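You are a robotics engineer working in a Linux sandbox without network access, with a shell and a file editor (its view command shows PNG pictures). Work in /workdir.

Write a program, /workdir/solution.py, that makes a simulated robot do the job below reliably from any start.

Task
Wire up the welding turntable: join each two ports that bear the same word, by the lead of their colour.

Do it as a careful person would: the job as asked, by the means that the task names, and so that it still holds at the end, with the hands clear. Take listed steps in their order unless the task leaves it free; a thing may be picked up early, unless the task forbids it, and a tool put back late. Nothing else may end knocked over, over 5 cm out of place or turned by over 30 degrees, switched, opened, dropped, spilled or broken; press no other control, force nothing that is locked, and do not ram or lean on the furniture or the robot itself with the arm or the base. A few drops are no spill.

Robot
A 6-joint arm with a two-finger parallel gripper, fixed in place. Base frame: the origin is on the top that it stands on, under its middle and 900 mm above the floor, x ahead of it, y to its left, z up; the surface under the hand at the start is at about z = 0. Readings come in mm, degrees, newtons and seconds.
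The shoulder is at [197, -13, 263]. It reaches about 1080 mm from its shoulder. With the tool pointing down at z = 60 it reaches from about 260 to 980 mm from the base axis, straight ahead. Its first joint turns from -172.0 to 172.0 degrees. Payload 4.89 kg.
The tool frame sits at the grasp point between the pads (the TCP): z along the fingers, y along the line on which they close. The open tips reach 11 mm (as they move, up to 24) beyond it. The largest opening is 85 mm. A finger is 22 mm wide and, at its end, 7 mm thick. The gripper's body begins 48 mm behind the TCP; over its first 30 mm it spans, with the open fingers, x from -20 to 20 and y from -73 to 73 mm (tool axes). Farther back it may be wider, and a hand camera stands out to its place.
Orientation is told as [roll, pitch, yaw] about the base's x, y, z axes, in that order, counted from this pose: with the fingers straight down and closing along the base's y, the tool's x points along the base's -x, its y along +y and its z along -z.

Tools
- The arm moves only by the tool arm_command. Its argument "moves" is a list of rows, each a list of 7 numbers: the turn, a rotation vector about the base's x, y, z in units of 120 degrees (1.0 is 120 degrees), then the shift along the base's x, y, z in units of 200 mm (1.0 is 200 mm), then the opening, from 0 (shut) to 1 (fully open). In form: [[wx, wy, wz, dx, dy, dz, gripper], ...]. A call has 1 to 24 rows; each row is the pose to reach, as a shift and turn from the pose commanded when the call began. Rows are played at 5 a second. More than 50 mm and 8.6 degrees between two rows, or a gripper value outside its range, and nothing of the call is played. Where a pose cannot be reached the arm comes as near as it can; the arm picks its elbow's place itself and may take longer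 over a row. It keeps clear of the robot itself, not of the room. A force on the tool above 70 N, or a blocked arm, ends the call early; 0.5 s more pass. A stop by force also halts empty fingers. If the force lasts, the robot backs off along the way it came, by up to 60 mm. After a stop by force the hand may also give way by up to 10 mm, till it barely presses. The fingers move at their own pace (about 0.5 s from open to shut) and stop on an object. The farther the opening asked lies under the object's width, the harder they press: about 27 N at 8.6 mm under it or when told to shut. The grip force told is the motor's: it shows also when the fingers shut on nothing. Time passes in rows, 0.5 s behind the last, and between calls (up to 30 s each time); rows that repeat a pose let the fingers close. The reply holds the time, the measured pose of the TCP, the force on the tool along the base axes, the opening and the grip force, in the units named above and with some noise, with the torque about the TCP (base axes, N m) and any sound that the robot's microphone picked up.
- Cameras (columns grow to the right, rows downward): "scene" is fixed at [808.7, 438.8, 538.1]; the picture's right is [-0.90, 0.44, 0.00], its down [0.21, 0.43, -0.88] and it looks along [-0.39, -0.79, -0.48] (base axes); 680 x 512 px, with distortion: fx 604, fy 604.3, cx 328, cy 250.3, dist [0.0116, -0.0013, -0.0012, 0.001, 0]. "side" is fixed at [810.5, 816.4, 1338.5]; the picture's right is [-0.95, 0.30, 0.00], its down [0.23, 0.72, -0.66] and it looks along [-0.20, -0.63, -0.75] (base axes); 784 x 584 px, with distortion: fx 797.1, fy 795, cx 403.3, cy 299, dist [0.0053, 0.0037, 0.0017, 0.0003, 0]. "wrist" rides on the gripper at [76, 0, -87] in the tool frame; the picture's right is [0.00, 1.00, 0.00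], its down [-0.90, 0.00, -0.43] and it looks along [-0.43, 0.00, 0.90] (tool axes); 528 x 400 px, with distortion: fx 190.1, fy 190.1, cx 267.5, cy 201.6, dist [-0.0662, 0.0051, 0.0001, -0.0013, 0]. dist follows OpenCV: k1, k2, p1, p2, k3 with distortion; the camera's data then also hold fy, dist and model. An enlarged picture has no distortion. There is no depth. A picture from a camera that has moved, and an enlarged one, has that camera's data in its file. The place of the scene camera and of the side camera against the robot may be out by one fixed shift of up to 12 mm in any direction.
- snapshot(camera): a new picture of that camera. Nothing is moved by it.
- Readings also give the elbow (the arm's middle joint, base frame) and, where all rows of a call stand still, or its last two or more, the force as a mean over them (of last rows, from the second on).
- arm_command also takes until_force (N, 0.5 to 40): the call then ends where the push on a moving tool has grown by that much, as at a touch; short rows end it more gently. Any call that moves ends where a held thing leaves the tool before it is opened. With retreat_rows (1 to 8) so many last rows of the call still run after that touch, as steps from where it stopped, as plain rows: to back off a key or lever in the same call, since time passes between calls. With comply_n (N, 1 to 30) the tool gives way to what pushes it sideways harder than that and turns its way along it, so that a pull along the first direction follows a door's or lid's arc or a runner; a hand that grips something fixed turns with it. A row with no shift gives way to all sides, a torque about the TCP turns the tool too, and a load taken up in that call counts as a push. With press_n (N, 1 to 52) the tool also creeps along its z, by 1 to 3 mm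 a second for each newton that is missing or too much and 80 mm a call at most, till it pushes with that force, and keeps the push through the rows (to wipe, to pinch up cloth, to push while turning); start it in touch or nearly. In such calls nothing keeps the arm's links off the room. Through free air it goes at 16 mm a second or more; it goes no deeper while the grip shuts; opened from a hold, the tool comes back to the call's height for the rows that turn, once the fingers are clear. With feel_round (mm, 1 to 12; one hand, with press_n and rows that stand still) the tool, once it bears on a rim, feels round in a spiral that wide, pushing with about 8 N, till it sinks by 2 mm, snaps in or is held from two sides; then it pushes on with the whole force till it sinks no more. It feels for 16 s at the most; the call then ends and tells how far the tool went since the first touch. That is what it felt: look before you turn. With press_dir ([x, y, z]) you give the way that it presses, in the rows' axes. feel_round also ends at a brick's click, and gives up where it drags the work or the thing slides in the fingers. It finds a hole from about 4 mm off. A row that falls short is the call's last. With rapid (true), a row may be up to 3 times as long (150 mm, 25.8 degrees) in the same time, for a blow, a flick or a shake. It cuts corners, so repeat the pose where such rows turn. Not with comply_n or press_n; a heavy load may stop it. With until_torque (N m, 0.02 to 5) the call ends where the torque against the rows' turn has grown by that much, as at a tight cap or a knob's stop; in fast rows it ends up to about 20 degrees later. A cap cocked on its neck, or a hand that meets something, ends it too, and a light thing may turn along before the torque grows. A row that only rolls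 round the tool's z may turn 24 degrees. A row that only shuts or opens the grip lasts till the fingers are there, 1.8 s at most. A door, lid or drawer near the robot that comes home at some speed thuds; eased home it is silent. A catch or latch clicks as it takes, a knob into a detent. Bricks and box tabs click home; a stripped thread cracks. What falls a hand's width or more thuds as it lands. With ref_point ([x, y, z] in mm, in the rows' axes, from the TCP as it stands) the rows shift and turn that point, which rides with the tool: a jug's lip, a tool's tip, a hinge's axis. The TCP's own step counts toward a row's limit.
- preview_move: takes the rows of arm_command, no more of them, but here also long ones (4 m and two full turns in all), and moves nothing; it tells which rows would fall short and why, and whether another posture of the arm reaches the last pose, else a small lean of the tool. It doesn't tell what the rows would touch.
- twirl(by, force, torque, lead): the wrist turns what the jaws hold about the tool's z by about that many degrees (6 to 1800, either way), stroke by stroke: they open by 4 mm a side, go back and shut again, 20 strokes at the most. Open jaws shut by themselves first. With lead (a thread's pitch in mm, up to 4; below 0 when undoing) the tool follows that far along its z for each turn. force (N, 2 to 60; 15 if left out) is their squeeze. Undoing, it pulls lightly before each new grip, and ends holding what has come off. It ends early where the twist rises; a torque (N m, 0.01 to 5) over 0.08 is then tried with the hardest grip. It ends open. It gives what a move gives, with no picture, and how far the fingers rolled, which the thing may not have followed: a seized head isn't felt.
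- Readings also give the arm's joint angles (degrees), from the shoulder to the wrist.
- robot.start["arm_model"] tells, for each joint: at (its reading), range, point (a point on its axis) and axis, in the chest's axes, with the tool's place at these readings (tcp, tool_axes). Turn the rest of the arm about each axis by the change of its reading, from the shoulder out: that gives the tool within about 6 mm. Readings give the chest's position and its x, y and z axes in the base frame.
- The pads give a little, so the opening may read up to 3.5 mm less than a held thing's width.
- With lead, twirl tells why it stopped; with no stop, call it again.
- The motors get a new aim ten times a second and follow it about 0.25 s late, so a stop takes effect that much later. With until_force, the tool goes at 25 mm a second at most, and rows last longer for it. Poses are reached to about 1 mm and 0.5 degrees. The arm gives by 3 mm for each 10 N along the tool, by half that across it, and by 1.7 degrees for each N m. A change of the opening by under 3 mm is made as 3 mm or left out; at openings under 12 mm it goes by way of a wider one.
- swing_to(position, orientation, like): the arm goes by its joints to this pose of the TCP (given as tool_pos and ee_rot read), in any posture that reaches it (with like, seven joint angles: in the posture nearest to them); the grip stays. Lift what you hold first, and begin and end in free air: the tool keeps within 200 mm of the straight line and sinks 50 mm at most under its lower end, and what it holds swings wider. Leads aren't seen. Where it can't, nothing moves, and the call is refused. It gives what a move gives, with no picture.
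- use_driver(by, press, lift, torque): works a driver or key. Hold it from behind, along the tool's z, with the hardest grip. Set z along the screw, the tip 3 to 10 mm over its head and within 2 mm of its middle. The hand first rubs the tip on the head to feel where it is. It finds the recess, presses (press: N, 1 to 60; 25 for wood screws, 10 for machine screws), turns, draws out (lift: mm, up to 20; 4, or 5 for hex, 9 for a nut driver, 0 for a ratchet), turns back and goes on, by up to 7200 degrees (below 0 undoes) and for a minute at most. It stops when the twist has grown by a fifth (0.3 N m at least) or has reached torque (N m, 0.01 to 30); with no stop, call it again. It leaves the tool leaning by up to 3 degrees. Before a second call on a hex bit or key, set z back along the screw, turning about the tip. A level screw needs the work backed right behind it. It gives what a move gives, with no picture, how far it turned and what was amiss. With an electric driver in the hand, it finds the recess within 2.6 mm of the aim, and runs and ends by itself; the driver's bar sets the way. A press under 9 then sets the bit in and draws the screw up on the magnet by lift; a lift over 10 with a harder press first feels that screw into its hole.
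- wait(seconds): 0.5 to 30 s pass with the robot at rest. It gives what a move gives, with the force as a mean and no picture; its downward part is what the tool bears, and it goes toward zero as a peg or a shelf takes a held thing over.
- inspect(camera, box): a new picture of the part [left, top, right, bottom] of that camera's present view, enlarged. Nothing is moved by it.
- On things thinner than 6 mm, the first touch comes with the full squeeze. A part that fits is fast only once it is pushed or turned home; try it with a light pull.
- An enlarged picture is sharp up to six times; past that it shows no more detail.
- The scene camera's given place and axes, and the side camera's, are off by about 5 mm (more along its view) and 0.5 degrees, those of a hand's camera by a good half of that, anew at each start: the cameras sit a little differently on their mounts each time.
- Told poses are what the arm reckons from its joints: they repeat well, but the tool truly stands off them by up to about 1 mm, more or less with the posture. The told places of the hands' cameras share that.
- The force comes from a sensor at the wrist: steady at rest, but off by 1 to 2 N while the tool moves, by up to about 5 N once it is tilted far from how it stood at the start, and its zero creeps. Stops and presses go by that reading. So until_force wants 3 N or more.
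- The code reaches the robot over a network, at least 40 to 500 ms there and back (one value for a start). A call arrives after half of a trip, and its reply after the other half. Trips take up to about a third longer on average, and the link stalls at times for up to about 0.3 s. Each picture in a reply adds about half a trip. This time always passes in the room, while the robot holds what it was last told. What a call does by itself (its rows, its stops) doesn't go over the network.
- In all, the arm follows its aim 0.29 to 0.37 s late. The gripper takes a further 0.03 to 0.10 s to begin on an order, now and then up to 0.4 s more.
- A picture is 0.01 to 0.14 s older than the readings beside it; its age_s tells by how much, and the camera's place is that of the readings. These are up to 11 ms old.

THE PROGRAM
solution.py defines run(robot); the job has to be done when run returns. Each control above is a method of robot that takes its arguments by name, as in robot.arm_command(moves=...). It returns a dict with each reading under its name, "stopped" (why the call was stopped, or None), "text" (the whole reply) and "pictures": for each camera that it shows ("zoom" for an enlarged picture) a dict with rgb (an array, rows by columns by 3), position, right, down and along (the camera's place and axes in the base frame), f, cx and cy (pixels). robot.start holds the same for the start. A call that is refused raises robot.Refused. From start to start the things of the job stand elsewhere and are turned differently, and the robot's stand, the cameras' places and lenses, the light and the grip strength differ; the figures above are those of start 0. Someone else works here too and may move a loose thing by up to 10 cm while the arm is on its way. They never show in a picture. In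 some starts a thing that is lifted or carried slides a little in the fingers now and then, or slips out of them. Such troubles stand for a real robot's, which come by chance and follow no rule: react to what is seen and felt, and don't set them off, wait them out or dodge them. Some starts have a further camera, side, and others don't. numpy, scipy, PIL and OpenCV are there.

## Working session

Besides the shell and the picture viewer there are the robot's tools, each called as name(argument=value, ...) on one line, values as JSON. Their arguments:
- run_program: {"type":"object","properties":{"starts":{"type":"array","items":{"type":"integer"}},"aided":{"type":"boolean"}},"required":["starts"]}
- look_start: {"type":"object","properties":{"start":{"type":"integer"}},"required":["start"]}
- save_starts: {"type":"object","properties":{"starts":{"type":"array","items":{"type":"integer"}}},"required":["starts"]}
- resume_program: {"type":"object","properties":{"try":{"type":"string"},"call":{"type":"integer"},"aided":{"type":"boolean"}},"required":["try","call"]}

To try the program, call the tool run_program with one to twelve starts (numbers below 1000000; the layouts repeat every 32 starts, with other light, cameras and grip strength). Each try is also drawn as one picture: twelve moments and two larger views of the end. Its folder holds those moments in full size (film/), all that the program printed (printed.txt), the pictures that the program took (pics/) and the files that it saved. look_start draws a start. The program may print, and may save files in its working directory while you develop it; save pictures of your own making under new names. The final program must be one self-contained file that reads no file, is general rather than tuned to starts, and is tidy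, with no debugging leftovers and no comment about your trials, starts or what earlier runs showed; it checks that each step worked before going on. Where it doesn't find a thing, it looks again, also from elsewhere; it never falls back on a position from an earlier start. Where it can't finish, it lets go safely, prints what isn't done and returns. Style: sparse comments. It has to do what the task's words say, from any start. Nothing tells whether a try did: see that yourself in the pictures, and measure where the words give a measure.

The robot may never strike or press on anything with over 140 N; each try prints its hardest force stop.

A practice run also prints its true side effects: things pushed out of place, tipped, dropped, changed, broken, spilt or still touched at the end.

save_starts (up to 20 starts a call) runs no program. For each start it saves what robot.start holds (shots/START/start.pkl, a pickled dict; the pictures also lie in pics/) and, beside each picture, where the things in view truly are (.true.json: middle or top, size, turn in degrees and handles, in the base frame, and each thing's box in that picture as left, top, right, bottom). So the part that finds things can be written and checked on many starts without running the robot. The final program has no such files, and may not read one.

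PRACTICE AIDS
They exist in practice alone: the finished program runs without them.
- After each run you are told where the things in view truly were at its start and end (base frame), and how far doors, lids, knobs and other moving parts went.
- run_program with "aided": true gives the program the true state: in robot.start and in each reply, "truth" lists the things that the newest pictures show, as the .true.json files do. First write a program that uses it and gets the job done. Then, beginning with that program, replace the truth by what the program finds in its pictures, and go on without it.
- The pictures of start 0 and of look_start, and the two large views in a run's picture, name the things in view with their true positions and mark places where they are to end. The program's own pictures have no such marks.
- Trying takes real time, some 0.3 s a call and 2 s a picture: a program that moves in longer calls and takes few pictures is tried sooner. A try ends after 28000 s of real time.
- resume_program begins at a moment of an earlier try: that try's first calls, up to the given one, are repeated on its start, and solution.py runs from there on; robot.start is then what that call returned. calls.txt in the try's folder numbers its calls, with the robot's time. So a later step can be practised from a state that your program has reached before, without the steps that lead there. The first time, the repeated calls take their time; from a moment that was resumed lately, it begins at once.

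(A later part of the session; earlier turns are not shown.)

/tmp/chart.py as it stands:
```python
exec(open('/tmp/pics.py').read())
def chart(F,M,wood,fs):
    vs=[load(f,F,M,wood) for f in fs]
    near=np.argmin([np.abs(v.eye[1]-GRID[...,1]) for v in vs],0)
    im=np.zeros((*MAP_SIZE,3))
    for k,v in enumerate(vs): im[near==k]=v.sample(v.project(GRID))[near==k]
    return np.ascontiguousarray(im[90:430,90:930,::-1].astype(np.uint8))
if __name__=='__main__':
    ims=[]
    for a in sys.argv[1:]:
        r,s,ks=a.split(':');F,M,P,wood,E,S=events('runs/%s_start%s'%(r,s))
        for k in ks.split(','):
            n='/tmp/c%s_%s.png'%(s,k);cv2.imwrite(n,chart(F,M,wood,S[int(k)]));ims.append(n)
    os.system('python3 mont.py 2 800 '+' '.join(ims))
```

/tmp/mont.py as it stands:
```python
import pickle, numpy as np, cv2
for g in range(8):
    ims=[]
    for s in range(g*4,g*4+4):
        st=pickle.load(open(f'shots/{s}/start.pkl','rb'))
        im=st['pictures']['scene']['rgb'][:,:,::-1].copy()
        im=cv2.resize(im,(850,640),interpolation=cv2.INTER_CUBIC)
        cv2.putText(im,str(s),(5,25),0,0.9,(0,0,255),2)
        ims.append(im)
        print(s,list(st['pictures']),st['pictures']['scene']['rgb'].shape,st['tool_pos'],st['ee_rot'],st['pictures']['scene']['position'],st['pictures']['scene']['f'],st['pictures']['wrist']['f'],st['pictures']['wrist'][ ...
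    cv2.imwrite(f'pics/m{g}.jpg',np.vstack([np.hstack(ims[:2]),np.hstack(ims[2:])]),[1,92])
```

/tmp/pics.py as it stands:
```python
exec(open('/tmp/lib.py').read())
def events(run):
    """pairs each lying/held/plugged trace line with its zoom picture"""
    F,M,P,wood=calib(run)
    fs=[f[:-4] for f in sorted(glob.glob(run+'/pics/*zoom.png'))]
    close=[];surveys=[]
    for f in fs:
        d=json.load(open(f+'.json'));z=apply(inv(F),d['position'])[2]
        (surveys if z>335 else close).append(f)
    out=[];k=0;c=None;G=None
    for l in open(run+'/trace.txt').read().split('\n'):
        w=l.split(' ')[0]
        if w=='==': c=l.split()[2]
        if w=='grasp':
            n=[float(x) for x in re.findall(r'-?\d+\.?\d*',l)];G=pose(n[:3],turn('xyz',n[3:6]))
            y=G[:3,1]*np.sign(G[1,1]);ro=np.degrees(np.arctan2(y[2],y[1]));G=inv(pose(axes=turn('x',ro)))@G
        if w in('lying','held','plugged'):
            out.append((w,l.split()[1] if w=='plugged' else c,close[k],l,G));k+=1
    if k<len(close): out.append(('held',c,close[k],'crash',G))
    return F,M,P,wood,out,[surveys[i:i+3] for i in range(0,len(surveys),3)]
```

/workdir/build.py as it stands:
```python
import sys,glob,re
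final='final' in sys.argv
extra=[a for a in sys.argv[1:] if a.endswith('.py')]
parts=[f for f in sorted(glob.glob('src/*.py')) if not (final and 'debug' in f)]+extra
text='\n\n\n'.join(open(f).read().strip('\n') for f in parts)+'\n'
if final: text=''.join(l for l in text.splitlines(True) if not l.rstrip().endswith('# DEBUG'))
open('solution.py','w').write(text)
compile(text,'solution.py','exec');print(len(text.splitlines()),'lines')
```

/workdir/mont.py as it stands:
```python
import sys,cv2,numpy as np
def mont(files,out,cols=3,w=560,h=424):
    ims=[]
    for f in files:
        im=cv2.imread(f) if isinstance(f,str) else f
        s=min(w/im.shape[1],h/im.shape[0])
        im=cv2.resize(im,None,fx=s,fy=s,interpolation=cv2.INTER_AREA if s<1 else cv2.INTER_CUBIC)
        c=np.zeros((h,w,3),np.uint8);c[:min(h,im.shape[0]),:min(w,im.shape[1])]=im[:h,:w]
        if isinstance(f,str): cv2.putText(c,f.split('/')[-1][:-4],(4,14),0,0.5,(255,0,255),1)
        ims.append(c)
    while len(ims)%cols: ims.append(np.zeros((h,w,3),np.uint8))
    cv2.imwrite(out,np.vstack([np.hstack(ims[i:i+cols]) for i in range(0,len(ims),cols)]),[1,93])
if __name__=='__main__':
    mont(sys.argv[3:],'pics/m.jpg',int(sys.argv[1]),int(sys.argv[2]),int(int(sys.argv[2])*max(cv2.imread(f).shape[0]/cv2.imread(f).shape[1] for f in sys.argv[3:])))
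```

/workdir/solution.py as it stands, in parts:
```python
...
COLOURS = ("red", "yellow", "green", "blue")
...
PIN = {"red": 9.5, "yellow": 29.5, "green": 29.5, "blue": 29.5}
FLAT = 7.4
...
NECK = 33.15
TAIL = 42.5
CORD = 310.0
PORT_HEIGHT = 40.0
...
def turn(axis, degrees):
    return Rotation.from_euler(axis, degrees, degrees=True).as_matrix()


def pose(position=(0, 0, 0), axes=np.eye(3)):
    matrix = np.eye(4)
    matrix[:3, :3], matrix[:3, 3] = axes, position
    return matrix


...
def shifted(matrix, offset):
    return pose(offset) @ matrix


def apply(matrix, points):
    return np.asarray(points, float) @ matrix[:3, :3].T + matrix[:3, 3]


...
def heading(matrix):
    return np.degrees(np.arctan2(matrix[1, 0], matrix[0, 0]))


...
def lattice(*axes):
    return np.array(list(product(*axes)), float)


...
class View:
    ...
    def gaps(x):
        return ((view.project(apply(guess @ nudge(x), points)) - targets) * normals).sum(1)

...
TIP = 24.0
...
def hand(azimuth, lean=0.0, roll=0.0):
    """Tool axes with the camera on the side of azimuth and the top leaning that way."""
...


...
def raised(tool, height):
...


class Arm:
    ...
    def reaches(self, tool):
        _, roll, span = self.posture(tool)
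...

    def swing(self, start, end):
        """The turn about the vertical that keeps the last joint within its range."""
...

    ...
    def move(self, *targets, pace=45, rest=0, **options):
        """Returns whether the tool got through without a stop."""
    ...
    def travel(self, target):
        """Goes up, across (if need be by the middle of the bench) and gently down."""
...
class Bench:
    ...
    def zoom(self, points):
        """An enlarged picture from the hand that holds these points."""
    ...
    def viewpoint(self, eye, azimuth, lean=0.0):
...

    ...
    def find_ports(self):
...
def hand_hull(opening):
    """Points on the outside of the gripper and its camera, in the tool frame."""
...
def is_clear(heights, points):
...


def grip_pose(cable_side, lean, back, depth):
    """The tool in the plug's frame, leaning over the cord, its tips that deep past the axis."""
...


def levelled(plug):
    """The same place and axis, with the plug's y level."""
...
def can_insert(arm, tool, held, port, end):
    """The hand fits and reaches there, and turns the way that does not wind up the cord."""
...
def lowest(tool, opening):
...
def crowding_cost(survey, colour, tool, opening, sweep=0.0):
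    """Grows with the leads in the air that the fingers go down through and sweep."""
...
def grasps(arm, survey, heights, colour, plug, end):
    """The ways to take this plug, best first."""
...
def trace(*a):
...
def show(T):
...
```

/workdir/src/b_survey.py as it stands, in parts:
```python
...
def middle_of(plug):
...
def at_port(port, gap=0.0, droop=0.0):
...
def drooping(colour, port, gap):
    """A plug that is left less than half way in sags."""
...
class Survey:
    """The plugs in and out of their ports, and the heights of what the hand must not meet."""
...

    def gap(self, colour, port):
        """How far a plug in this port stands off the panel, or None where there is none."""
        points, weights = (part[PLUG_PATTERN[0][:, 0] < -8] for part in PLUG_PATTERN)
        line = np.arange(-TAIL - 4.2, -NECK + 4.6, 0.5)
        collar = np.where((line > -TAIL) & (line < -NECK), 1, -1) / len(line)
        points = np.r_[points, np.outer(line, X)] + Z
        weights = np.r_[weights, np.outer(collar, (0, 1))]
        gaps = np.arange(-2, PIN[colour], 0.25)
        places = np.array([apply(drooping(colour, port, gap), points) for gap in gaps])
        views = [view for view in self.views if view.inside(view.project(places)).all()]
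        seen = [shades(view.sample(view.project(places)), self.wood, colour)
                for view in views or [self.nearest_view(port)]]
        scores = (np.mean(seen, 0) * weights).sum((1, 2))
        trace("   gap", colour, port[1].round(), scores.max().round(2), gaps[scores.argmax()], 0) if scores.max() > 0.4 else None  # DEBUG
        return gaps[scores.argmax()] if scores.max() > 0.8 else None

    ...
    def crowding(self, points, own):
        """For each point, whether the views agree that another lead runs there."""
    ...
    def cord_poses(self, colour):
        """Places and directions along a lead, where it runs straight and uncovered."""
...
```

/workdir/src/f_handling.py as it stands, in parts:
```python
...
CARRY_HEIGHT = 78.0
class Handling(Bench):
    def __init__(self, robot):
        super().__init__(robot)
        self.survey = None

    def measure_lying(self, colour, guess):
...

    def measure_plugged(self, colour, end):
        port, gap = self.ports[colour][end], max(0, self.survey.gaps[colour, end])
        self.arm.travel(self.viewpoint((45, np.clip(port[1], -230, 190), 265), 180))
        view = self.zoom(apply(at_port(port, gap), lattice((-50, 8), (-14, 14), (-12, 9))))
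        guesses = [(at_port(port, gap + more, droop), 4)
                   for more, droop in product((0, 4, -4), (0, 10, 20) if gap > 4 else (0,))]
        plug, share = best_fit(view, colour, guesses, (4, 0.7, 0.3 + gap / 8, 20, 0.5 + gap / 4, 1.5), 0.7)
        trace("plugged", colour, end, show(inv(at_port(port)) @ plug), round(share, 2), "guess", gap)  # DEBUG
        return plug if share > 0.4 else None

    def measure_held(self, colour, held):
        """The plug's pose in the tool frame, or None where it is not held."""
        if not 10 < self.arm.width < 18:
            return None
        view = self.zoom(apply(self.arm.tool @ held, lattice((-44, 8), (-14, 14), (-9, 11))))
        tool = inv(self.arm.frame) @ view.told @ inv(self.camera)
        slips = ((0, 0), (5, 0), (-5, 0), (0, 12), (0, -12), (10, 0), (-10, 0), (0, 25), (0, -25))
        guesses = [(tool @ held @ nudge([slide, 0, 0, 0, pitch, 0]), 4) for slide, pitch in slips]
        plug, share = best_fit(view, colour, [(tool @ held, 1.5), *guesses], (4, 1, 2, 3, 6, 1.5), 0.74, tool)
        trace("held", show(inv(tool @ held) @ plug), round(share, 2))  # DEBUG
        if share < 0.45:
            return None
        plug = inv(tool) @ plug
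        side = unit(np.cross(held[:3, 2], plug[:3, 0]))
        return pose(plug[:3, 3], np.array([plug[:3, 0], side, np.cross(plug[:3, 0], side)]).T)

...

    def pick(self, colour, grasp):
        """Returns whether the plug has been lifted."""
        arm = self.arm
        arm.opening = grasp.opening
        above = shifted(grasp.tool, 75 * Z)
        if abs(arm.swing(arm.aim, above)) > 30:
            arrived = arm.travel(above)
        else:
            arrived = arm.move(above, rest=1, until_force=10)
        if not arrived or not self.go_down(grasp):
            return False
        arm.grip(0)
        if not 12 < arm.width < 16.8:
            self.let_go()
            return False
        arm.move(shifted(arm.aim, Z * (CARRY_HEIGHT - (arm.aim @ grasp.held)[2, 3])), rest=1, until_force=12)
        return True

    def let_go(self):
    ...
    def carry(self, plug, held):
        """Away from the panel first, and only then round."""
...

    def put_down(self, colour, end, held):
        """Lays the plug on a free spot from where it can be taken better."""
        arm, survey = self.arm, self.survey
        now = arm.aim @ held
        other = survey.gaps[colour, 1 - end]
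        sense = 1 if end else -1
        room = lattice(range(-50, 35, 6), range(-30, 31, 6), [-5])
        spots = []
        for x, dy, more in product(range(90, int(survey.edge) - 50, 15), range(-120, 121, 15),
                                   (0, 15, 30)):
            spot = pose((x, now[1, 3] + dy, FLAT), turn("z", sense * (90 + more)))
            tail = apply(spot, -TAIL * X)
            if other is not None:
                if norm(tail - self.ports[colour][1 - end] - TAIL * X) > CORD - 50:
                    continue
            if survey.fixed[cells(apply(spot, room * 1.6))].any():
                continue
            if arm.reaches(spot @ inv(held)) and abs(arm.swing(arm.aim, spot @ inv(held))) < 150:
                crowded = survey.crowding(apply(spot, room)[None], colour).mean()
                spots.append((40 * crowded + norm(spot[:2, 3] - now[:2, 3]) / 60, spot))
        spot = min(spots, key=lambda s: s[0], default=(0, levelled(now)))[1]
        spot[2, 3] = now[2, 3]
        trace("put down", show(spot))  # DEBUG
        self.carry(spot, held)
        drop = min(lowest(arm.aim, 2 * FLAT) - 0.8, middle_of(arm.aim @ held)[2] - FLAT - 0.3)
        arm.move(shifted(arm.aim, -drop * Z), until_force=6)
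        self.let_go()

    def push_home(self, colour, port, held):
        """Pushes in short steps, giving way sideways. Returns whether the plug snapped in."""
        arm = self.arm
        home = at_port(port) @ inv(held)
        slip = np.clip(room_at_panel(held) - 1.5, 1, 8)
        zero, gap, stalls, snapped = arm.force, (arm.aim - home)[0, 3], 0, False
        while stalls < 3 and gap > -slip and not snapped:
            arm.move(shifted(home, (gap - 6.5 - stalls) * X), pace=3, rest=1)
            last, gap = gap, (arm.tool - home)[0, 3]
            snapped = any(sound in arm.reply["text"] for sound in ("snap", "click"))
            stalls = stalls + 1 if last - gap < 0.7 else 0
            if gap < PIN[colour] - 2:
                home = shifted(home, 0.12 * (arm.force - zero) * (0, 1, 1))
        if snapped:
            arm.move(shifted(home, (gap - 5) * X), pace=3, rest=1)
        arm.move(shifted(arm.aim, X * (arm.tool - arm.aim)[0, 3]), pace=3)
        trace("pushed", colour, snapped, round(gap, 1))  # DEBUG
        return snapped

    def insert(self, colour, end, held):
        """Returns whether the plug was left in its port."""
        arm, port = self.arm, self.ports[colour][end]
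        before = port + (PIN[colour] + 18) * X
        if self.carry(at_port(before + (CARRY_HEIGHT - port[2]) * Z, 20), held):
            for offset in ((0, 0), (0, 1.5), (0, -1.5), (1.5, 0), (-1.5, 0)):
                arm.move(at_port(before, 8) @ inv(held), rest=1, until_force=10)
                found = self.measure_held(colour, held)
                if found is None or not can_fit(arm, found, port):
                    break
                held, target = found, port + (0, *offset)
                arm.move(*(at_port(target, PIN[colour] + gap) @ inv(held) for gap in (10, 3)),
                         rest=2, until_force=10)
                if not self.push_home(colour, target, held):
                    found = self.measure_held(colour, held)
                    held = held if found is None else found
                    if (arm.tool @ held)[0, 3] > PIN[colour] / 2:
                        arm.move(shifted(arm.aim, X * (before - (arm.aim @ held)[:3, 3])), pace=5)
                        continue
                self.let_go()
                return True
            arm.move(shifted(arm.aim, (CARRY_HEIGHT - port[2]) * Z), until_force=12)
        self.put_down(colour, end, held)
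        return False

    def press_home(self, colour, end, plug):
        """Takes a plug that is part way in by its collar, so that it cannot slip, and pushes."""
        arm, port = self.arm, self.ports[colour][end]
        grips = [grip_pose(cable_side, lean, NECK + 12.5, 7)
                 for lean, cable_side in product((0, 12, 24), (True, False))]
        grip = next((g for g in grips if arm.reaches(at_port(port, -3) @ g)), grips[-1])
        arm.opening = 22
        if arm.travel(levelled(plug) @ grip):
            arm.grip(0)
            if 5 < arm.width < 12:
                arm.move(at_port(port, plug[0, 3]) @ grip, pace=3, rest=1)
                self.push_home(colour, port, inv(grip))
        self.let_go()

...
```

```bash
cd /workdir && python3 - <<'E'
def sub(f,a,b):
    s=open(f).read(); assert s.count(a)==1,(f,a,s.count(a)); open(f,'w').write(s.replace(a,b))
def cut(f,a,b,new):
    s=open(f).read(); i=s.index(a); j=s.index(b,i) if b else len(s); open(f,'w').write(s[:i]+new+s[j:])
H='src/f_handling.py'
cut(H,'    def measure_plugged','    def measure_held','')
sub(H,'(4, 1, 2, 3, 6, 1.5), 0.74','(4, 1, 2, 8, 6, 1.5), 0.72')
sub(H,'        self.survey = None\n','        self.survey, self.snapped = None, set()\n')
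sub(H,'def pick(self, colour, grasp)','def pick(self, grasp)')
cut(H,'    def put_down','    def push_home','''    def free_spot(self, colour, end, held):
        """A place nearby, clear of things and leads, and within the length of the cord."""
        arm, survey = self.arm, self.survey
        now, sense = arm.aim @ held, 1 if end else -1
        anchor = None if survey.gaps[colour, 1 - end] is None else self.ports[colour][1 - end]
        room = np.array([lattice(range(-50, 30, 5), range(-25, 26, 5), [0]) * wide + z * Z
                         for wide, z in product((1, 1.6), (-4.4, 8, 22))])
        hull, spots = hand_hull(26), []
        for x, dy, more in product(range(90, int(survey.edge) - 50, 15), range(-120, 121, 15),
                                   (-15, 0, 15, 30)):
            spot = pose((x, now[1, 3] + dy, FLAT), turn("z", sense * (90 + more)))
            tool = spot @ inv(held)
            if anchor is not None and norm(apply(spot, -TAIL * X) - anchor - TAIL * X) > CORD - 50:
                continue
            if (arm.reaches(tool) and abs(arm.swing(arm.aim, tool)) < 150
                    and is_clear(survey.fixed, np.r_[apply(spot, room[3]), apply(tool, hull)])):
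                crowded = survey.crowding(apply(spot, room), colour).mean()
                way = norm(spot[:2, 3] - now[:2, 3])
                spots.append((80 * crowded + abs(way - 50) / 60 + abs(more) / 100, spot))
        spot = min(spots, key=lambda s: s[0], default=(0, levelled(now)))[1]
        return shifted(spot, Z * (now[2, 3] - spot[2, 3]))

    def put_down(self, colour, end, held):
        arm = self.arm
        spot = self.free_spot(colour, end, held)
        trace("put down", show(spot))  # DEBUG
        self.carry(spot, held)
        drop = min(lowest(arm.aim, 2 * FLAT) - 0.8, middle_of(arm.aim @ held)[2] - FLAT - 0.3)
        arm.move(shifted(arm.aim, -drop * Z), until_force=6)
        self.let_go()

''')
sub(H,'''    def push_home(self, colour, port, held):
        """Pushes in short steps, giving way sideways. Returns whether the plug snapped in."""
        arm = self.arm
        home = at_port(port) @ inv(held)
''','''    def push_home(self, colour, end, held):
        """Pushes in short steps, giving way sideways. Returns whether the plug snapped in."""
        arm = self.arm
        home = shifted(arm.aim, -X * (arm.aim @ held)[0, 3])
''')
sub(H,'''        if snapped:
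''','''        if snapped:
            self.snapped.add((colour, end))
''')
sub(H,'if not self.push_home(colour, target, held):','if not self.push_home(colour, end, held):')
sub(H,'''                arm.move(*(at_port(target, PIN[colour] + gap) @ inv(held) for gap in (10, 3)),
                         rest=2, until_force=10)
''','''                approach = [at_port(target, PIN[colour] + gap) @ inv(held) for gap in (10, 3)]
                if not arm.move(*approach, rest=2, until_force=10):
                    continue
''')
cut(H,'    def press_home',None,'''    def press_home(self, colour, end):
        """Takes a plug that is part way in by its collar, so that it cannot slip, and pushes."""
        arm, port = self.arm, self.ports[colour][end]
        gap = max(0, self.survey.gaps[colour, end])
        grips = [grip_pose(cable_side, lean, NECK + 12.5, 7)
                 for lean, cable_side in product((0, 12, 24), (True, False))]
        grip = next((g for g in grips if arm.reaches(at_port(port, -3) @ g)), grips[-1])
        trace("== press", colour, end, gap)  # DEBUG
        arm.opening = 22
        if arm.travel(drooping(colour, port, gap) @ grip):
            arm.grip(0)
            if 5 < arm.width < 16:
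                arm.move(at_port(port, gap) @ grip, pace=3, rest=1)
                held = inv(grip)
                if not self.push_home(colour, end, held) and (arm.tool @ held)[0, 3] > PIN[colour] / 2:
                    arm.move(shifted(arm.aim, (PIN[colour] + 10) * X), pace=5)
                    return self.set_aside(colour, end, held)
        self.let_go()

    def set_aside(self, colour, end, held):
        self.arm.move(shifted(self.arm.aim, (CARRY_HEIGHT - PORT_HEIGHT) * Z), until_force=12)
        self.put_down(colour, end, held)

    def tug(self, colour, end, plug, attempt):
        """Draws a plug that cannot be taken to a free spot, by its cord."""
        arm, survey = self.arm, self.survey
        heights, ways = survey.heights(), []
        for cord, side, roll in product(survey.cord_poses(colour), (0, 180), (0, -8, 8)):
            axes = hand(heading(cord) + side, 0, roll)
            tool = pose(cord[:3, 3] - TIP * axes[:, 2], axes)
            tool = shifted(tool, Z * (0.4 - lowest(tool, 17)))
            if arm.reaches(tool) and is_clear(heights, apply(tool, hand_hull(17))):
                cost = crowding_cost(survey, colour, tool, 17) + abs(roll) / 8
                ways.append((cost + norm(cord[:3, 3] - apply(plug, -TAIL * X)) / 20, tool))
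        if not ways:
            return
        tool = sorted(ways, key=lambda way: way[0])[attempt % len(ways)][1]
        trace("== tug", colour, end, show(tool))  # DEBUG
        arm.opening = 17
        if arm.travel(tool):
            arm.grip(0)
            if 1.5 < arm.width < 9:
                arm.move(shifted(arm.aim, 12 * Z), until_force=8)
                return self.put_down(colour, end, inv(tool) @ plug)
        self.let_go()
''')
sub(H,'''            arm.move(shifted(arm.aim, (CARRY_HEIGHT - port[2]) * Z), until_force=12)
        self.put_down(colour, end, held)
        return False''','''        self.set_aside(colour, end, held)
        return False''')
sub(H,'''        self.arm.move(shifted(self.arm.aim, (CARRY_HEIGHT - PORT_HEIGHT) * Z), until_force=12)
        self.put_down(colour, end, held)
''','''        self.lift(held)
        self.put_down(colour, end, held)
''')
sub(H,'''        arm.move(shifted(arm.aim, Z * (CARRY_HEIGHT - (arm.aim @ grasp.held)[2, 3])), rest=1, until_force=12)
        return True
''','''        self.lift(grasp.held)
        return True

    def lift(self, held):
        arm = self.arm
        arm.move(raised(arm.aim @ held, CARRY_HEIGHT) @ inv(held), rest=1, until_force=12)
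''')
E
cat > src/g_job.py <<'E'
# The job

SEATED = 2.2
AWKWARD = 9.0
SIDES = ("left", "right")


class Wiring(Handling):

    def __init__(self, robot):
        super().__init__(robot)
        self.undone = list(product(COLOURS, (0, 1)))
        self.setbacks = dict.fromkeys(self.undone, 0)
        self.presses = dict.fromkeys(self.undone, 0)

    def look_over_bench(self):
        """With a second round of views, from elsewhere, if a plug is missing."""
        views = []
        for x, row in ((100, (-230, 0, 190)), (175, (-310, -110, 110, 250))):
            for y in sorted(row, reverse=bool(self.arm.aim[1, 3] > 0)):
                self.arm.travel(self.viewpoint((x, y, 360), 180))
                views.append(self.zoom(lattice((-15, 320), (y - 230, y + 230), [0])))
            self.survey = survey = Survey(views, self.ports)
            if sum(map(len, survey.loose.values())) == list(survey.gaps.values()).count(None):
                break
        self.undone = [key for key, gap in survey.gaps.items() if gap is None or gap > SEATED]

    def cost_to_begin(self, colour, end, plug, other):
        """Inner leads go first, by the end that leaves the other plug near and clear of loops."""
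        sense = -1 if end else 1
        rest = self.ports[colour][end][1] + sense * 280
        loops = [np.mean(self.ports[c], 0)[1] for c in COLOURS if not self.survey.free_ends(c)]
        covered = other[0, 3] < 165 and any(abs(rest - loop) < 70 for loop in loops)
        return (12 + (plug[0, 3] + other[0, 3]) / 20 + max(0, sense * (rest - other[1, 3])) / 80
                + max(0, abs(rest) - 220) / 25 + 6 * covered)

    def options(self):
        """For each open port: what it costs to serve it next, its plug, and a grasp if one will do."""
        survey = self.survey
        for colour, plugs in survey.loose.items():
            free = survey.free_ends(colour)
            ends = free if len(free) == len(plugs) else [int(heading(p) > 0) for p in plugs]
            for plug, end in zip(plugs, ends):
                setbacks = self.setbacks[colour, end]
                limit = (AWKWARD, np.inf, 0)[setbacks % 3]
                ways = grasps(self.arm, survey, survey.heights(plug), colour, plug, end)
                grasp = ways[0] if ways and ways[0].cost < limit else None
                cost = 2 * setbacks + (grasp.cost if grasp else AWKWARD)
                if len(free) == 2:
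                    cost += self.cost_to_begin(colour, end, plug, plugs[(1 - end) % len(plugs)])
                trace("   option", colour, end, round(cost, 1), grasp and (round(grasp.cost, 1), bool(grasp.inserts)))  # DEBUG
                yield cost, colour, end, plug, grasp
            for end in set(free) - set(ends):
                yield 60 + self.setbacks[colour, end], colour, end, survey.cord_end(colour, end), None

    def plug_in(self, colour, end, seen, grasp):
        """Returns whether the plug got into its port."""
        arm, survey = self.arm, self.survey
        trace("== take", colour, end)  # DEBUG
        arm.opening = grasp.opening
        if not arm.travel(shifted(grasp.tool, 75 * Z)):
            return False
        plug = self.measure_lying(colour, seen)
        ways = [] if plug is None else grasps(arm, survey, survey.heights(seen), colour, plug, end)
        if not ways:
            return False
        grasp = ways[self.setbacks[colour, end] // 2 % len(ways)]
        trace("grasp", show(inv(plug) @ grasp.tool), grasp.opening, grasp.inserts, round(grasp.cost, 1), grasp.sweep)  # DEBUG
        if not self.pick(grasp):
            return False
        held = self.measure_held(colour, grasp.held)
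        if held is not None and grasp.inserts and can_insert(arm, arm.aim, held, self.ports[colour][end], end):
            return self.insert(colour, end, held)
        self.put_down(colour, end, grasp.held if held is None else held)
        return False

    def step(self):
        """Does the next thing. Returns False once nothing is left to try."""
        for key, gap in self.survey.gaps.items():
            if gap is None:
                self.snapped.discard(key)
            elif self.presses[key] < (4 if gap > SEATED else key not in self.snapped):
                self.presses[key] += 1
                self.press_home(*key)
                return True
        options = [option for option in self.options() if self.setbacks[option[1:3]] < 10]
        if not options:
            return False
        _, colour, end, plug, grasp = min(options, key=lambda option: option[0])
        if grasp is None:
            self.tug(colour, end, plug, self.setbacks[colour, end] // 2)
        if grasp is None or not self.plug_in(colour, end, plug, grasp):
            self.setbacks[colour, end] += 1
        return True

    def wire_up(self):
        self.find_ports()
        self.look_over_bench()
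        for _ in range(24):
            if not self.step():
                break
            self.look_over_bench()

    def stand_clear(self):
        arm = self.arm
        arm.move(raised(arm.aim, 250), pace=25)


def run(robot):
    job = Wiring(robot)
    try:
        job.wire_up()
    except (Unfinished, robot.Refused) as trouble:
        print("Stopped:", trouble)
    job.stand_clear()
    for colour, end in job.undone:
        print(f"Not done: the {SIDES[end]} {colour} port has no plug home in it.")
    print("setbacks", {k: v for k, v in job.setbacks.items() if v}, "presses", sum(job.presses.values()), "gaps", list(map(str, job.survey.gaps.values())))  # DEBUG
E
python3 - <<'E'
def sub(f,a,b):
    s=open(f).read(); assert s.count(a)==1,(f,a,s.count(a)); open(f,'w').write(s.replace(a,b))
sub('/workdir/src/b_survey.py','''    def gap(self''','''    def free_ends(self, colour):
        return [end for end in (0, 1) if self.gaps[colour, end] is None]

    def gap(self''')
s=open('/workdir/src/b_survey.py').read()
s+='''
    def cord_end(self, colour, end):
        """Where the cord leads toward a plug that is not seen."""
        port = self.ports[colour][1 - end]
        known = self.loose[colour][0][:3, 3] if self.loose[colour] else port
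        spot = max((p[:3, 3] for p in self.cord_poses(colour)), key=lambda p: norm(p - known), default=port)
        return pose(spot, turn("z", 90 if end else -90)) @ pose(TAIL * X)
'''
open('/workdir/src/b_survey.py','w').write(s)
E
python3 build.py; python3 -m pyflakes solution.py 2>/dev/null | head
```

```text
1257 lines
```

run_program(starts=[0,3,9,13,15,28])

```text
start 0: the program ran to its end; ended at 587 s after 275 calls; force stops 0; side effects: none; picture: runs/011_start0/film.png
truly, at the start (base frame, mm): red lead middle [565.0, -138.0, 3.0]; red plug middle [690.0, -265.0, 7.0], turned -135.0 degrees; red plug middle [439.0, -11.0, 7.0], turned -135.0 degrees; yellow lead middle [495.0, -250.0, 3.0]; yellow plug middle [645.0, -365.0, 7.0], turned -127.0 degrees; yellow plug middle [345.0, -135.0, 7.0], turned -127.0 degrees; blue lead middle [547.0, -41.0, 3.0]; blue plug middle [688.0, -167.0, 7.0], turned -132.0 degrees; blue plug middle [405.0, 84.0, 7.0], turned -132.0 degrees; green lead middle [608.0, -231.0, 3.0]; green plug middle [743.0, -364.0, 7.0], turned -134.0 degrees; green plug middle [473.0, -99.0, 7.0], turned -134.0 degrees; hammer middle [198.0, -368.0, 16.0], turned -45.0 degrees
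truly, at the end (base frame, mm): red lead middle [633.0, -301.0, 28.0]; red plug middle [630.0, -425.0, 40.0], turned 135.0 degrees; red plug middle [516.0, -312.0, 40.0], turned -45.0 degrees; yellow lead middle [588.0, -251.0, 25.0]; yellow plug middle [561.0, -371.0, 40.0], turned 147.0 degrees; yellow plug middle [475.0, -286.0, 40.0], turned -45.0 degrees; blue lead middle [450.0, -110.0, 28.0]; blue plug middle [407.0, -218.0, 40.0], turned 135.0 degrees; blue plug middle [349.0, -160.0, 40.0], turned -45.0 degrees; green lead middle [429.0, -110.0, 28.0]; green plug middle [441.0, -252.0, 40.0], turned 136.0 degrees; green plug middle [293.0, -103.0, 40.0], turned -45.0 degrees; fresh filter middle [837.0, -436.0, 43.0], turned 135.0 degrees; brass wing nut middle [799.0, -611.0, 91.0], turned 135.0 degrees; intake cowl middle [858.0, -669.0, 162.0], turned 135.0 degrees; extractor housing middle [858.0, -669.0, 96.0], turned 135.0 degrees
truly, parts that move: right workbench drawer slides from 0 (shut) to 415 (open) mm: 0 at the start, 0 to 0 on the way, 0 at the end; vice jaw slides from 0 (shut) to 80 (open) mm: 0 at the start, 0 to 0 on the way, 0 at the end; vice screw bar turns from 0 (shut) to 200 (open) degrees: -0 at the start, -0 to -0 on the way, -0 at the end; left workbench drawer slides from 0 (shut) to 415 (open) mm: 0 at the start, 0 to 0 on the way, 0 at the end
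setbacks {} presses 0 gaps ['-0.5', '-1.0', '-1.0', '-1.25', '-0.75', '-1.0', '-0.75', '-0.5']

start 3: the program ran to its end; ended at 664 s after 277 calls; force stops 0; side effects: none; picture: runs/011_start3/film.png
truly, at the start (base frame, mm): red lead middle [591.0, -163.0, 3.0]; red plug middle [719.0, -288.0, 7.0], turned -134.0 degrees; red plug middle [463.0, -38.0, 7.0], turned -134.0 degrees; yellow lead middle [415.0, -172.0, 3.0]; yellow plug middle [531.0, -318.0, 7.0], turned -136.0 degrees; yellow plug middle [296.0, -27.0, 7.0], turned -134.0 degrees; blue lead middle [614.0, -103.0, 3.0]; blue plug middle [738.0, -245.0, 7.0], turned -139.0 degrees; blue plug middle [489.0, 39.0, 7.0], turned -139.0 degrees; green lead middle [509.0, -253.0, 5.0]; green plug middle [661.0, -366.0, 7.0], turned -126.0 degrees; green plug middle [352.0, -150.0, 8.0], turned -127.0 degrees; hammer middle [198.0, -368.0, 16.0], turned -45.0 degrees; fresh filter middle [837.0, -436.0, 43.0], turned 135.0 degrees
truly, at the end (base frame, mm): red lead middle [633.0, -301.0, 28.0]; red plug middle [630.0, -425.0, 40.0], turned 135.0 degrees; red plug middle [516.0, -312.0, 40.0], turned -45.0 degrees; yellow lead middle [584.0, -249.0, 22.0]; yellow plug middle [561.0, -371.0, 40.0], turned 135.0 degrees; yellow plug middle [475.0, -285.0, 40.0], turned -45.0 degrees; blue lead middle [450.0, -109.0, 30.0]; blue plug middle [407.0, -218.0, 40.0], turned 134.0 degrees; blue plug middle [349.0, -160.0, 40.0], turned -45.0 degrees; green lead middle [432.0, -111.0, 29.0]; green plug middle [441.0, -252.0, 40.0], turned 136.0 degrees; green plug middle [293.0, -103.0, 40.0], turned 136.0 degrees; fresh filter middle [837.0, -436.0, 43.0], turned 135.0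 degrees; brass wing nut middle [799.0, -611.0, 91.0], turned 135.0 degrees; intake cowl middle [858.0, -669.0, 162.0], turned 135.0 degrees; extractor housing middle [858.0, -669.0, 96.0], turned 135.0 degrees
truly, parts that move: right workbench drawer slides from 0 (shut) to 415 (open) mm: 0 at the start, 0 to 0 on the way, 0 at the end; left workbench drawer slides from 0 (shut) to 415 (open) mm: 0 at the start, 0 to 0 on the way, 0 at the end; vice jaw slides from 0 (shut) to 80 (open) mm: 0 at the start, 0 to 0 on the way, 0 at the end; vice screw bar turns from 0 (shut) to 200 (open) degrees: -0 at the start, -0 to -0 on the way, -0 at the end
setbacks {} presses 0 gaps ['-1.75', '-1.5', '-1.5', '-1.75', '-0.25', '-1.0', '-0.5', '-0.75']

start 9: the program ran to its end; ended at 1094 s after 444 calls; force stops 0; side effects: none; picture: runs/011_start9/film.png
truly, at the start (base frame, mm): red lead middle [575.0, -147.0, 3.0]; red plug middle [701.0, -273.0, 7.0], turned -135.0 degrees; red plug middle [448.0, -20.0, 7.0], turned -135.0 degrees; yellow lead middle [470.0, -199.0, 3.0]; yellow plug middle [593.0, -342.0, 7.0], turned -139.0 degrees; yellow plug middle [347.0, -55.0, 7.0], turned -139.0 degrees; blue lead middle [566.0, -47.0, 3.0]; blue plug middle [695.0, -186.0, 7.0], turned -137.0 degrees; blue plug middle [437.0, 91.0, 7.0], turned -137.0 degrees; green lead middle [519.0, -284.0, 3.0]; green plug middle [658.0, -411.0, 7.0], turned -132.0 degrees; green plug middle [379.0, -157.0, 7.0], turned -132.0 degrees; vice screw bar middle [385.0, 272.0, 46.0], turned to -0.0 degrees (shut 0.0, open 200.0); vice jaw middle [332.0, 219.0, 70.0], slid to 0.0 (shut 0.0, open 80.0)
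truly, at the end (base frame, mm): red lead middle [633.0, -301.0, 30.0]; red plug middle [629.0, -426.0, 40.0], turned 136.0 degrees; red plug middle [516.0, -313.0, 40.0], turned -45.0 degrees; yellow lead middle [577.0, -245.0, 24.0]; yellow plug middle [560.0, -371.0, 40.0], turned 135.0 degrees; yellow plug middle [475.0, -286.0, 40.0], turned -43.0 degrees; blue lead middle [451.0, -110.0, 33.0]; blue plug middle [407.0, -218.0, 40.0], turned 135.0 degrees; blue plug middle [349.0, -160.0, 40.0], turned -45.0 degrees; green lead middle [433.0, -117.0, 31.0]; green plug middle [441.0, -252.0, 40.0], turned -45.0 degrees; green plug middle [293.0, -104.0, 40.0], turned -45.0 degrees; fresh filter middle [836.0, -436.0, 43.0], turned 135.0 degrees; brass wing nut middle [799.0, -611.0, 91.0], turned 135.0 degrees; intake cowl middle [857.0, -670.0, 162.0], turned 135.0 degrees; extractor housing middle [857.0, -670.0, 96.0], turned 135.0 degrees
truly, parts that move: vice screw bar turns from 0 (shut) to 200 (open) degrees: -0 at the start, -0 to -0 on the way, -0 at the end; vice jaw slides from 0 (shut) to 80 (open) mm: 0 at the start, 0 to 0 on the way, 0 at the end; right workbench drawer slides from 0 (shut) to 415 (open) mm: 0 at the start, 0 to 0 on the way, 0 at the end
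setbacks {('green', 0): 1, ('green', 1): 6} presses 1 gaps ['-0.75', '-0.25', '-1.0', '-0.75', '-0.5', '-0.75', '-0.75', '-1.25']

start 13: the program ran to its end; ended at 606 s after 300 calls; force stops 0; side effects: none; picture: runs/011_start13/film.png
truly, at the start (base frame, mm): red lead middle [493.0, -53.0, 3.0]; red plug middle [621.0, -179.0, 7.0], turned -135.0 degrees; red plug middle [366.0, 73.0, 7.0], turned -135.0 degrees; yellow lead middle [560.0, -285.0, 3.0]; yellow plug middle [678.0, -433.0, 7.0], turned -141.0 degrees; yellow plug middle [442.0, -137.0, 7.0], turned -141.0 degrees; blue lead middle [611.0, -140.0, 3.0]; blue plug middle [747.0, -270.0, 7.0], turned -133.0 degrees; blue plug middle [482.0, -1.0, 7.0], turned -141.0 degrees; green lead middle [406.0, -153.0, 3.0]; green plug middle [512.0, -309.0, 8.0], turned -143.0 degrees; green plug middle [299.0, 3.0, 7.0], turned -146.0 degrees
truly, at the end (base frame, mm): red lead middle [633.0, -301.0, 26.0]; red plug middle [630.0, -425.0, 40.0], turned 136.0 degrees; red plug middle [516.0, -312.0, 39.0], turned -40.0 degrees; yellow lead middle [538.0, -254.0, 26.0]; yellow plug middle [561.0, -371.0, 40.0], turned 135.0 degrees; yellow plug middle [475.0, -285.0, 40.0], turned -46.0 degrees; blue lead middle [450.0, -110.0, 26.0]; blue plug middle [407.0, -218.0, 40.0], turned 135.0 degrees; blue plug middle [349.0, -160.0, 40.0], turned -45.0 degrees; green lead middle [432.0, -119.0, 26.0]; green plug middle [441.0, -252.0, 40.0], turned 135.0 degrees; green plug middle [293.0, -103.0, 40.0], turned -45.0 degrees; fresh filter middle [837.0, -436.0, 43.0], turned 135.0 degrees; brass wing nut middle [799.0, -611.0, 91.0], turned 135.0 degrees; intake cowl middle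 [858.0, -669.0, 162.0], turned 135.0 degrees; extractor housing middle [858.0, -669.0, 96.0], turned 135.0 degrees
truly, parts that move: right workbench drawer slides from 0 (shut) to 415 (open) mm: 0 at the start, 0 to 0 on the way, 0 at the end; left workbench drawer slides from 0 (shut) to 415 (open) mm: 0 at the start, 0 to 0 on the way, 0 at the end; vice jaw slides from 0 (shut) to 80 (open) mm: 0 at the start, 0 to 0 on the way, 0 at the end; vice screw bar turns from 0 (shut) to 200 (open) degrees: -0 at the start, -0 to -0 on the way, -0 at the end
setbacks {('yellow', 0): 1} presses 0 gaps ['-1.0', '-0.5', '-0.5', '-0.5', '-0.5', '-1.0', '-0.75', '-1.0']

start 15: the program ran to its end; ended at 792 s after 354 calls; force stops 0; side effects: none; picture: runs/011_start15/film.png
truly, at the start (base frame, mm): red lead middle [570.0, -152.0, 3.0]; red plug middle [694.0, -281.0, 7.0], turned -136.0 degrees; red plug middle [446.0, -23.0, 7.0], turned -136.0 degrees; yellow lead middle [423.0, -213.0, 5.0]; yellow plug middle [580.0, -312.0, 8.0], turned -119.0 degrees; yellow plug middle [282.0, -88.0, 8.0], turned -129.0 degrees; blue lead middle [552.0, -74.0, 3.0]; blue plug middle [682.0, -210.0, 7.0], turned -136.0 degrees; blue plug middle [421.0, 63.0, 7.0], turned -136.0 degrees; green lead middle [533.0, -320.0, 5.0]; green plug middle [685.0, -431.0, 7.0], turned -124.0 degrees; green plug middle [395.0, -191.0, 12.0], turned -128.0 degrees; right workbench drawer middle [372.0, -82.0, -122.0], slid to 0.0 (shut 0.0, open 415.0); vice jaw middle [333.0, 220.0, 70.0], slid to 0.0 (shut 0.0, open 80.0)
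truly, at the end (base frame, mm): red lead middle [634.0, -301.0, 28.0]; red plug middle [630.0, -425.0, 40.0], turned 136.0 degrees; red plug middle [517.0, -312.0, 40.0], turned -46.0 degrees; yellow lead middle [541.0, -245.0, 34.0]; yellow plug middle [561.0, -371.0, 40.0], turned 137.0 degrees; yellow plug middle [475.0, -285.0, 40.0], turned -44.0 degrees; blue lead middle [450.0, -111.0, 26.0]; blue plug middle [407.0, -218.0, 40.0], turned 135.0 degrees; blue plug middle [349.0, -160.0, 40.0], turned -45.0 degrees; green lead middle [432.0, -114.0, 26.0]; green plug middle [441.0, -252.0, 40.0], turned 135.0 degrees; green plug middle [293.0, -103.0, 40.0], turned -45.0 degrees; fresh filter middle [837.0, -436.0, 43.0], turned 135.0 degrees; brass wing nut middle [799.0, -611.0, 91.0], turned 135.0 degrees; intake cowl middle [858.0, -669.0, 162.0], turned 135.0 degrees; extractor housing middle [858.0, -669.0, 96.0], turned 135.0 degrees
truly, parts that move: right workbench drawer slides from 0 (shut) to 415 (open) mm: 0 at the start, 0 to 0 on the way, 0 at the end; vice jaw slides from 0 (shut) to 80 (open) mm: 0 at the start, 0 to 0 on the way, 0 at the end; left workbench drawer slides from 0 (shut) to 415 (open) mm: 0 at the start, 0 to 0 on the way, 0 at the end; vice screw bar turns from 0 (shut) to 200 (open) degrees: -0 at the start, -0 to -0 on the way, -0 at the end
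setbacks {('red', 1): 1, ('green', 0): 3} presses 0 gaps ['-0.5', '-0.25', '-1.25', '-0.25', '-0.75', '-0.5', '-1.25', '-0.5']

start 28: the program ran to its end; ended at 665 s after 317 calls; force stops 0; side effects: none; picture: runs/011_start28/film.png
truly, at the start (base frame, mm): red lead middle [645.0, -215.0, 3.0]; red plug middle [763.0, -350.0, 7.0], turned -139.0 degrees; red plug middle [526.0, -82.0, 7.0], turned -137.0 degrees; yellow lead middle [538.0, -302.0, 5.0]; yellow plug middle [669.0, -438.0, 7.0], turned -140.0 degrees; yellow plug middle [400.0, -172.0, 8.0], turned -140.0 degrees; blue lead middle [544.0, -86.0, 3.0]; blue plug middle [682.0, -215.0, 7.0], turned -133.0 degrees; blue plug middle [406.0, 43.0, 7.0], turned -133.0 degrees; green lead middle [462.0, -220.0, 3.0]; green plug middle [580.0, -367.0, 7.0], turned -139.0 degrees; green plug middle [344.0, -73.0, 7.0], turned -139.0 degrees; vice screw bar middle [385.0, 272.0, 46.0], turned to -0.0 degrees (shut 0.0, open 200.0); vice jaw middle [332.0, 219.0, 70.0], slid to 0.0 (shut 0.0, open 80.0)
truly, at the end (base frame, mm): red lead middle [632.0, -301.0, 29.0]; red plug middle [629.0, -426.0, 40.0], turned 135.0 degrees; red plug middle [516.0, -312.0, 40.0], turned -44.0 degrees; yellow lead middle [591.0, -255.0, 31.0]; yellow plug middle [560.0, -371.0, 40.0], turned -45.0 degrees; yellow plug middle [475.0, -286.0, 40.0], turned -45.0 degrees; blue lead middle [449.0, -110.0, 27.0]; blue plug middle [407.0, -218.0, 40.0], turned 135.0 degrees; blue plug middle [349.0, -160.0, 40.0], turned -45.0 degrees; green lead middle [428.0, -110.0, 27.0]; green plug middle [441.0, -252.0, 40.0], turned 135.0 degrees; green plug middle [292.0, -103.0, 40.0], turned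 -45.0 degrees; fresh filter middle [836.0, -436.0, 43.0], turned 135.0 degrees; brass wing nut middle [799.0, -611.0, 91.0], turned 135.0 degrees; intake cowl middle [858.0, -670.0, 162.0], turned 135.0 degrees; extractor housing middle [858.0, -670.0, 96.0], turned 135.0 degrees
truly, parts that move: vice screw bar turns from 0 (shut) to 200 (open) degrees: -0 at the start, -0 to -0 on the way, -0 at the end; vice jaw slides from 0 (shut) to 80 (open) mm: 0 at the start, 0 to 0 on the way, 0 at the end; right workbench drawer slides from 0 (shut) to 415 (open) mm: 0 at the start, 0 to 0 on the way, 0 at the end; left workbench drawer slides from 0 (shut) to 415 (open) mm: 0 at the start, 0 to 0 on the way, 0 at the end
setbacks {('green', 0): 1, ('green', 1): 1} presses 0 gaps ['-0.75', '-0.5', '-1.0', '-1.25', '-1.0', '-1.0', '-0.75', '-0.5']
```

```bash
cd /workdir; cat > sb.sh <<'E'
#!/bin/bash
# sb.sh run start : blocks (== ...) that did not end in a clean snap
python3 - "$@" <<'P'
import sys,re
t=open('/workdir/runs/%s_start%s/trace.txt'%(sys.argv[1],sys.argv[2])).read()
for k,b in enumerate(t.split('\n== ')[1:]):
    L=b.split('\n');main=[l for l in L[1:] if not re.match(r'   (t\d|gap|loose|option|fits)',l) and l]
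    stops=[l for l in L if re.match(r'   t\d',l) and "['" in l and 'heard: snap' not in l]
    clean=sum(l.startswith('pushed') for l in main)==1 and 'True' in main[-1] and not stops and not any(l.startswith('blocked') for l in main)
    if clean: print(k,L[0],'ok');continue
    print(k,'==',L[0])
    for l in L[1:]:
        if l in main: print('     ',re.sub(r' guess.*','',l)[:110])
        elif l in stops: print('     ',re.sub(r' (err|T) \[[^]]*\]| j7 \S+| \{.*\}','',l.strip())[:190])
P
E
chmod +x sb.sh; ./sb.sh 011 9; echo; ./sb.sh 011 15
```

```text
0 take yellow 1 ok
1 take yellow 0 ok
2 == take green 0
      lying [  46.3 -252.6    7.2] [  0.1   0.2 -87.2] 0.89
      grasp [-15.    6.1  21.3] [-163.9    0.  -180. ] 23 False 4.6 0
      held [-0.7  0.3 -0.3] [17.3 -0.1  0.1] 0.69
      put down [  90.  -281.9   77.6] [  0.   0. -90.]
3 take green 0 ok
4 == tug green 1 [78.2 11.6 26.3] [172.   0. -60.]
      put down [ 90.  114.8  19.5] [  0.   0. 105.]
      t381 [151.7  16.5  38.4] az-55 [-8. -0.] F [-0.4  0.6  0.3] w 2.6 ['heard: pop']
5 take green 0 ok
6 == tug green 1 [92.7  0.8 24.4] [180.   0. -32.]
      t498 [92.7  0.8 24.4] az-32 [0. 0.] F [-1.   0.4  3.1] w 16.8 ['stopped in row 5: the force on the tool changed by as much as was asked; the commanded pose now lies on the ro']
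7 == tug green 1 [81.6  7.  24.4] [180.    0.  -37.6]
8 == tug green 1 [71.2 14.8 24.4] [180.    0.  -39.1]
      put down [ 90.  109.9  19.3] [  0.   0. 105.]
      t587 [102.9   1.1  36.3] az-62 [0. 0.] F [-2.9 -0.6 -3.9] w 2.6 ['stopped in row 1: the force on the tool changed by as much as was asked; the commanded pose now lies on the ro']
9 == press green 0 2.5
      pushed green False -1.4
10 == tug green 1 [94.9 26.3 24.4] [180.    0.  142.2]
      put down [ 90.  112.5  19.7] [ 0.  0. 90.]
      t682 [107.4  -3.4  24.8] az108 [0. 0.] F [-0.6  1.2  2.6] w 4.0 ['stopped in row 1: the force on the tool changed by as much as was asked; the commanded pose now lies on the ro']
11 == tug green 1 [87.5 53.4 24.4] [180.    0.  -71.8]
      put down [ 90.  156.6  19.4] [  0.   0. 120.]
12 take green 1 ok
13 take red 0 ok
14 take red 1 ok
15 take blue 1 ok
16 take blue 0 ok

0 take yellow 0 ok
1 take yellow 1 ok
2 take green 1 ok
3 == take green 0
      lying [153.3 -83.7   8.5] [ 16.4   0.1 -84.4] 0.88
      grasp [-23.1   5.2  17.6] [-162.5   20.1 -173.8] 23 True 3.9 13.0
      t308 [164.  -59.5  26.8] az96 [ 0. 21.] F [ 0.6 -0.5  2.7] w 22.9 ['stopped in row 2: the force on the tool changed by as much as was asked; the commanded pose now lies on the ro']
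      blocked 4.1 [-0.035 -0.064  0.01 ] [-13.   -1.3   0. ]
      t312 [151.1 -60.8  26.8] az96 [ 0. 21.] F [ 1.4 -0.6  2.3] w 22.9 ['stopped in row 2: the force on the tool changed by as much as was asked; the commanded pose now lies on the ro']
      blocked 3.2 [-0.106  0.021  0.   ] [13.   1.3 -0. ]
4 == take green 0
      lying [162.6 -73.1   7.9] [  7.5   0.  -73.1] 0.79
      grasp [-15.    2.9  22.1] [-172.5    0.   180. ] 23 False 8.2 0
      held [ 0.1  0.3 -0.2] [ 5.5  0.2 -0. ] 0.74
      put down [105.  -58.3  77.8] [  0.   0. -75.]
5 == tug green 0 [109.7  59.4  24.4] [-180.     0.   -97.1]
      t387 [109.7  59.4  24.4] az-97 [0. 0.] F [ 0.  -0.4  1. ] w 16.7 ['stopped in row 5: the force on the tool changed by as much as was asked; the commanded pose now lies on the ro']
6 take green 0 ok
7 take red 0 ok
8 == take red 1
      lying [192.4  47.    7.2] [ 0.3  0.1 83.1] 0.94
      grasp [-21.3   0.1  18.4] [179.7  -8.    0. ] 23 True 1.8 -13.0
      held [-1.7 -0.2 -1.1] [0.2 0.3 0.2] 0.99
      held [-0.2 -0.1  0.3] [ 0.6 -5.4 -0.4] 0.98
      put down [120.  -70.9  77.9] [ 0.  0. 75.]
      t586 [114.6 -89.9  27. ] az75 [ 0. -8.] F [ 0.8 -0.1  1. ] w 14.8 ['stopped in row 2: the force on the tool changed by as much as was asked; the commanded pose now lies on the ro']
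9 take red 1 ok
10 take blue 1 ok
11 take blue 0 ok
```

```bash
cd /workdir && awk '/== tug green 1/{n++} n==1' runs/011_start9/trace.txt | cut -c1-200 | head -22 | grep -v "gap\|loose"; python3 /tmp/chart.py 011:9:2,4,5,6,9,12 011:15:3,5
```

```text
== tug green 1 [78.2 11.6 26.3] [172.   0. -60.]
   t363 [115.  -79.  211.8] az30 [-5.  0.] err [-0.2 -0.3  0.2] F [-0.1 -0.   0.4] T [ 0.01 -0.01  0.  ] w 16.5 j7 66  
   t366 [ 78.2  11.6 175. ] az-60 [-8. -0.] err [ 0.5 -0.   0. ] F [0.1 0.3 0.2] T [-0.05  0.02  0.01] w 16.5 j7 157  
   t374 [78.2 11.6 26.3] az-60 [-8.  0.] err [ 0.1 -0.3  0.3] F [0.2 0.5 0.9] T [-0.07  0.03  0.02] w 16.5 j7 157 {'until_force': 10} 
   t375 [78.3 11.5 26.4] az-60 [-8.  0.] err [-1.  -0.4  0.4] F [-3.5 -0.4  0.7] T [-0.03 -0.03  0.07] w 2.6 j7 157  
   t377 [78.3 11.5 38.4] az-60 [-8. -0.] err [-0.7  0.2 -1. ] F [-3.3 -0.6 -2. ] T [-0.1  -0.04  0.08] w 2.6 j7 157 {'until_force': 8} 
put down [ 90.  114.8  19.5] [  0.   0. 105.]
   t381 [151.7  16.5  38.4] az-55 [-8. -0.] err [-0.1  0.1  0.1] F [-0.4  0.6  0.3] T [-0.08 -0.06  0.03] w 2.6 j7 161 {'until_force': 12} ['heard: pop']
   t383 [151.6  16.5  26.6] az-55 [-8. -0.] err [-0.   0.1  0.1] F [-0.2  0.5  0.9] T [-0.06 -0.02  0.03] w 2.6 j7 161 {'until_force': 6} 
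   t385 [151.6  16.5  26.6] az-55 [-8. -0.] err [-0.   0.3 -0. ] F [-0.2  0.5  1. ] T [-0.07 -0.04  0.04] w 26.1 j7 161  
   t387 [151.6  16.6  66.6] az-55 [-8. -0.] err [-0.  -0.1 -0. ] F [0.1 0.4 0.6] T [-0.06 -0.    0.03] w 26.1 j7 161  
   t389 [151.6  16.6 175. ] az-55 [-8. -0.] err [-0.1  0.1  0.3] F [-0.6  0.6  0.6] T [-0.08 -0.09  0.02] w 26.1 j7 161  
   t394 [167.5 128.4 238.4] az97 [-3. -0.] err [-0.4  0.4 -0.4] F [-0.1  0.1 -0.1] T [-0.01 -0.02  0.  ] w 26.1 j7 10  
   t397 [176.3 189.9 273.3] az-180 [0. 0.] err [-0.   0.2  0.3] F [-0.2  0.4  0.5] T [-0.08 -0.02  0.  ] w 26.1 j7 -67  
   t400 [176.3  -0.1 273.3] az-180 [0. 0.] err [-0.5 -0.2 -0.1] F [-0.3  0.6  0.5] T [-0.08 -0.01  0.02] w 26.1 j7 -75  
   t403 [ 176.3 -230.1  273.3] az-180 [0. 0.] err [-0.5 -0.1 -0.3] F [-0.2  0.4  0.6] T [-0.06 -0.03  0.01] w 26.1 j7 -79  
```

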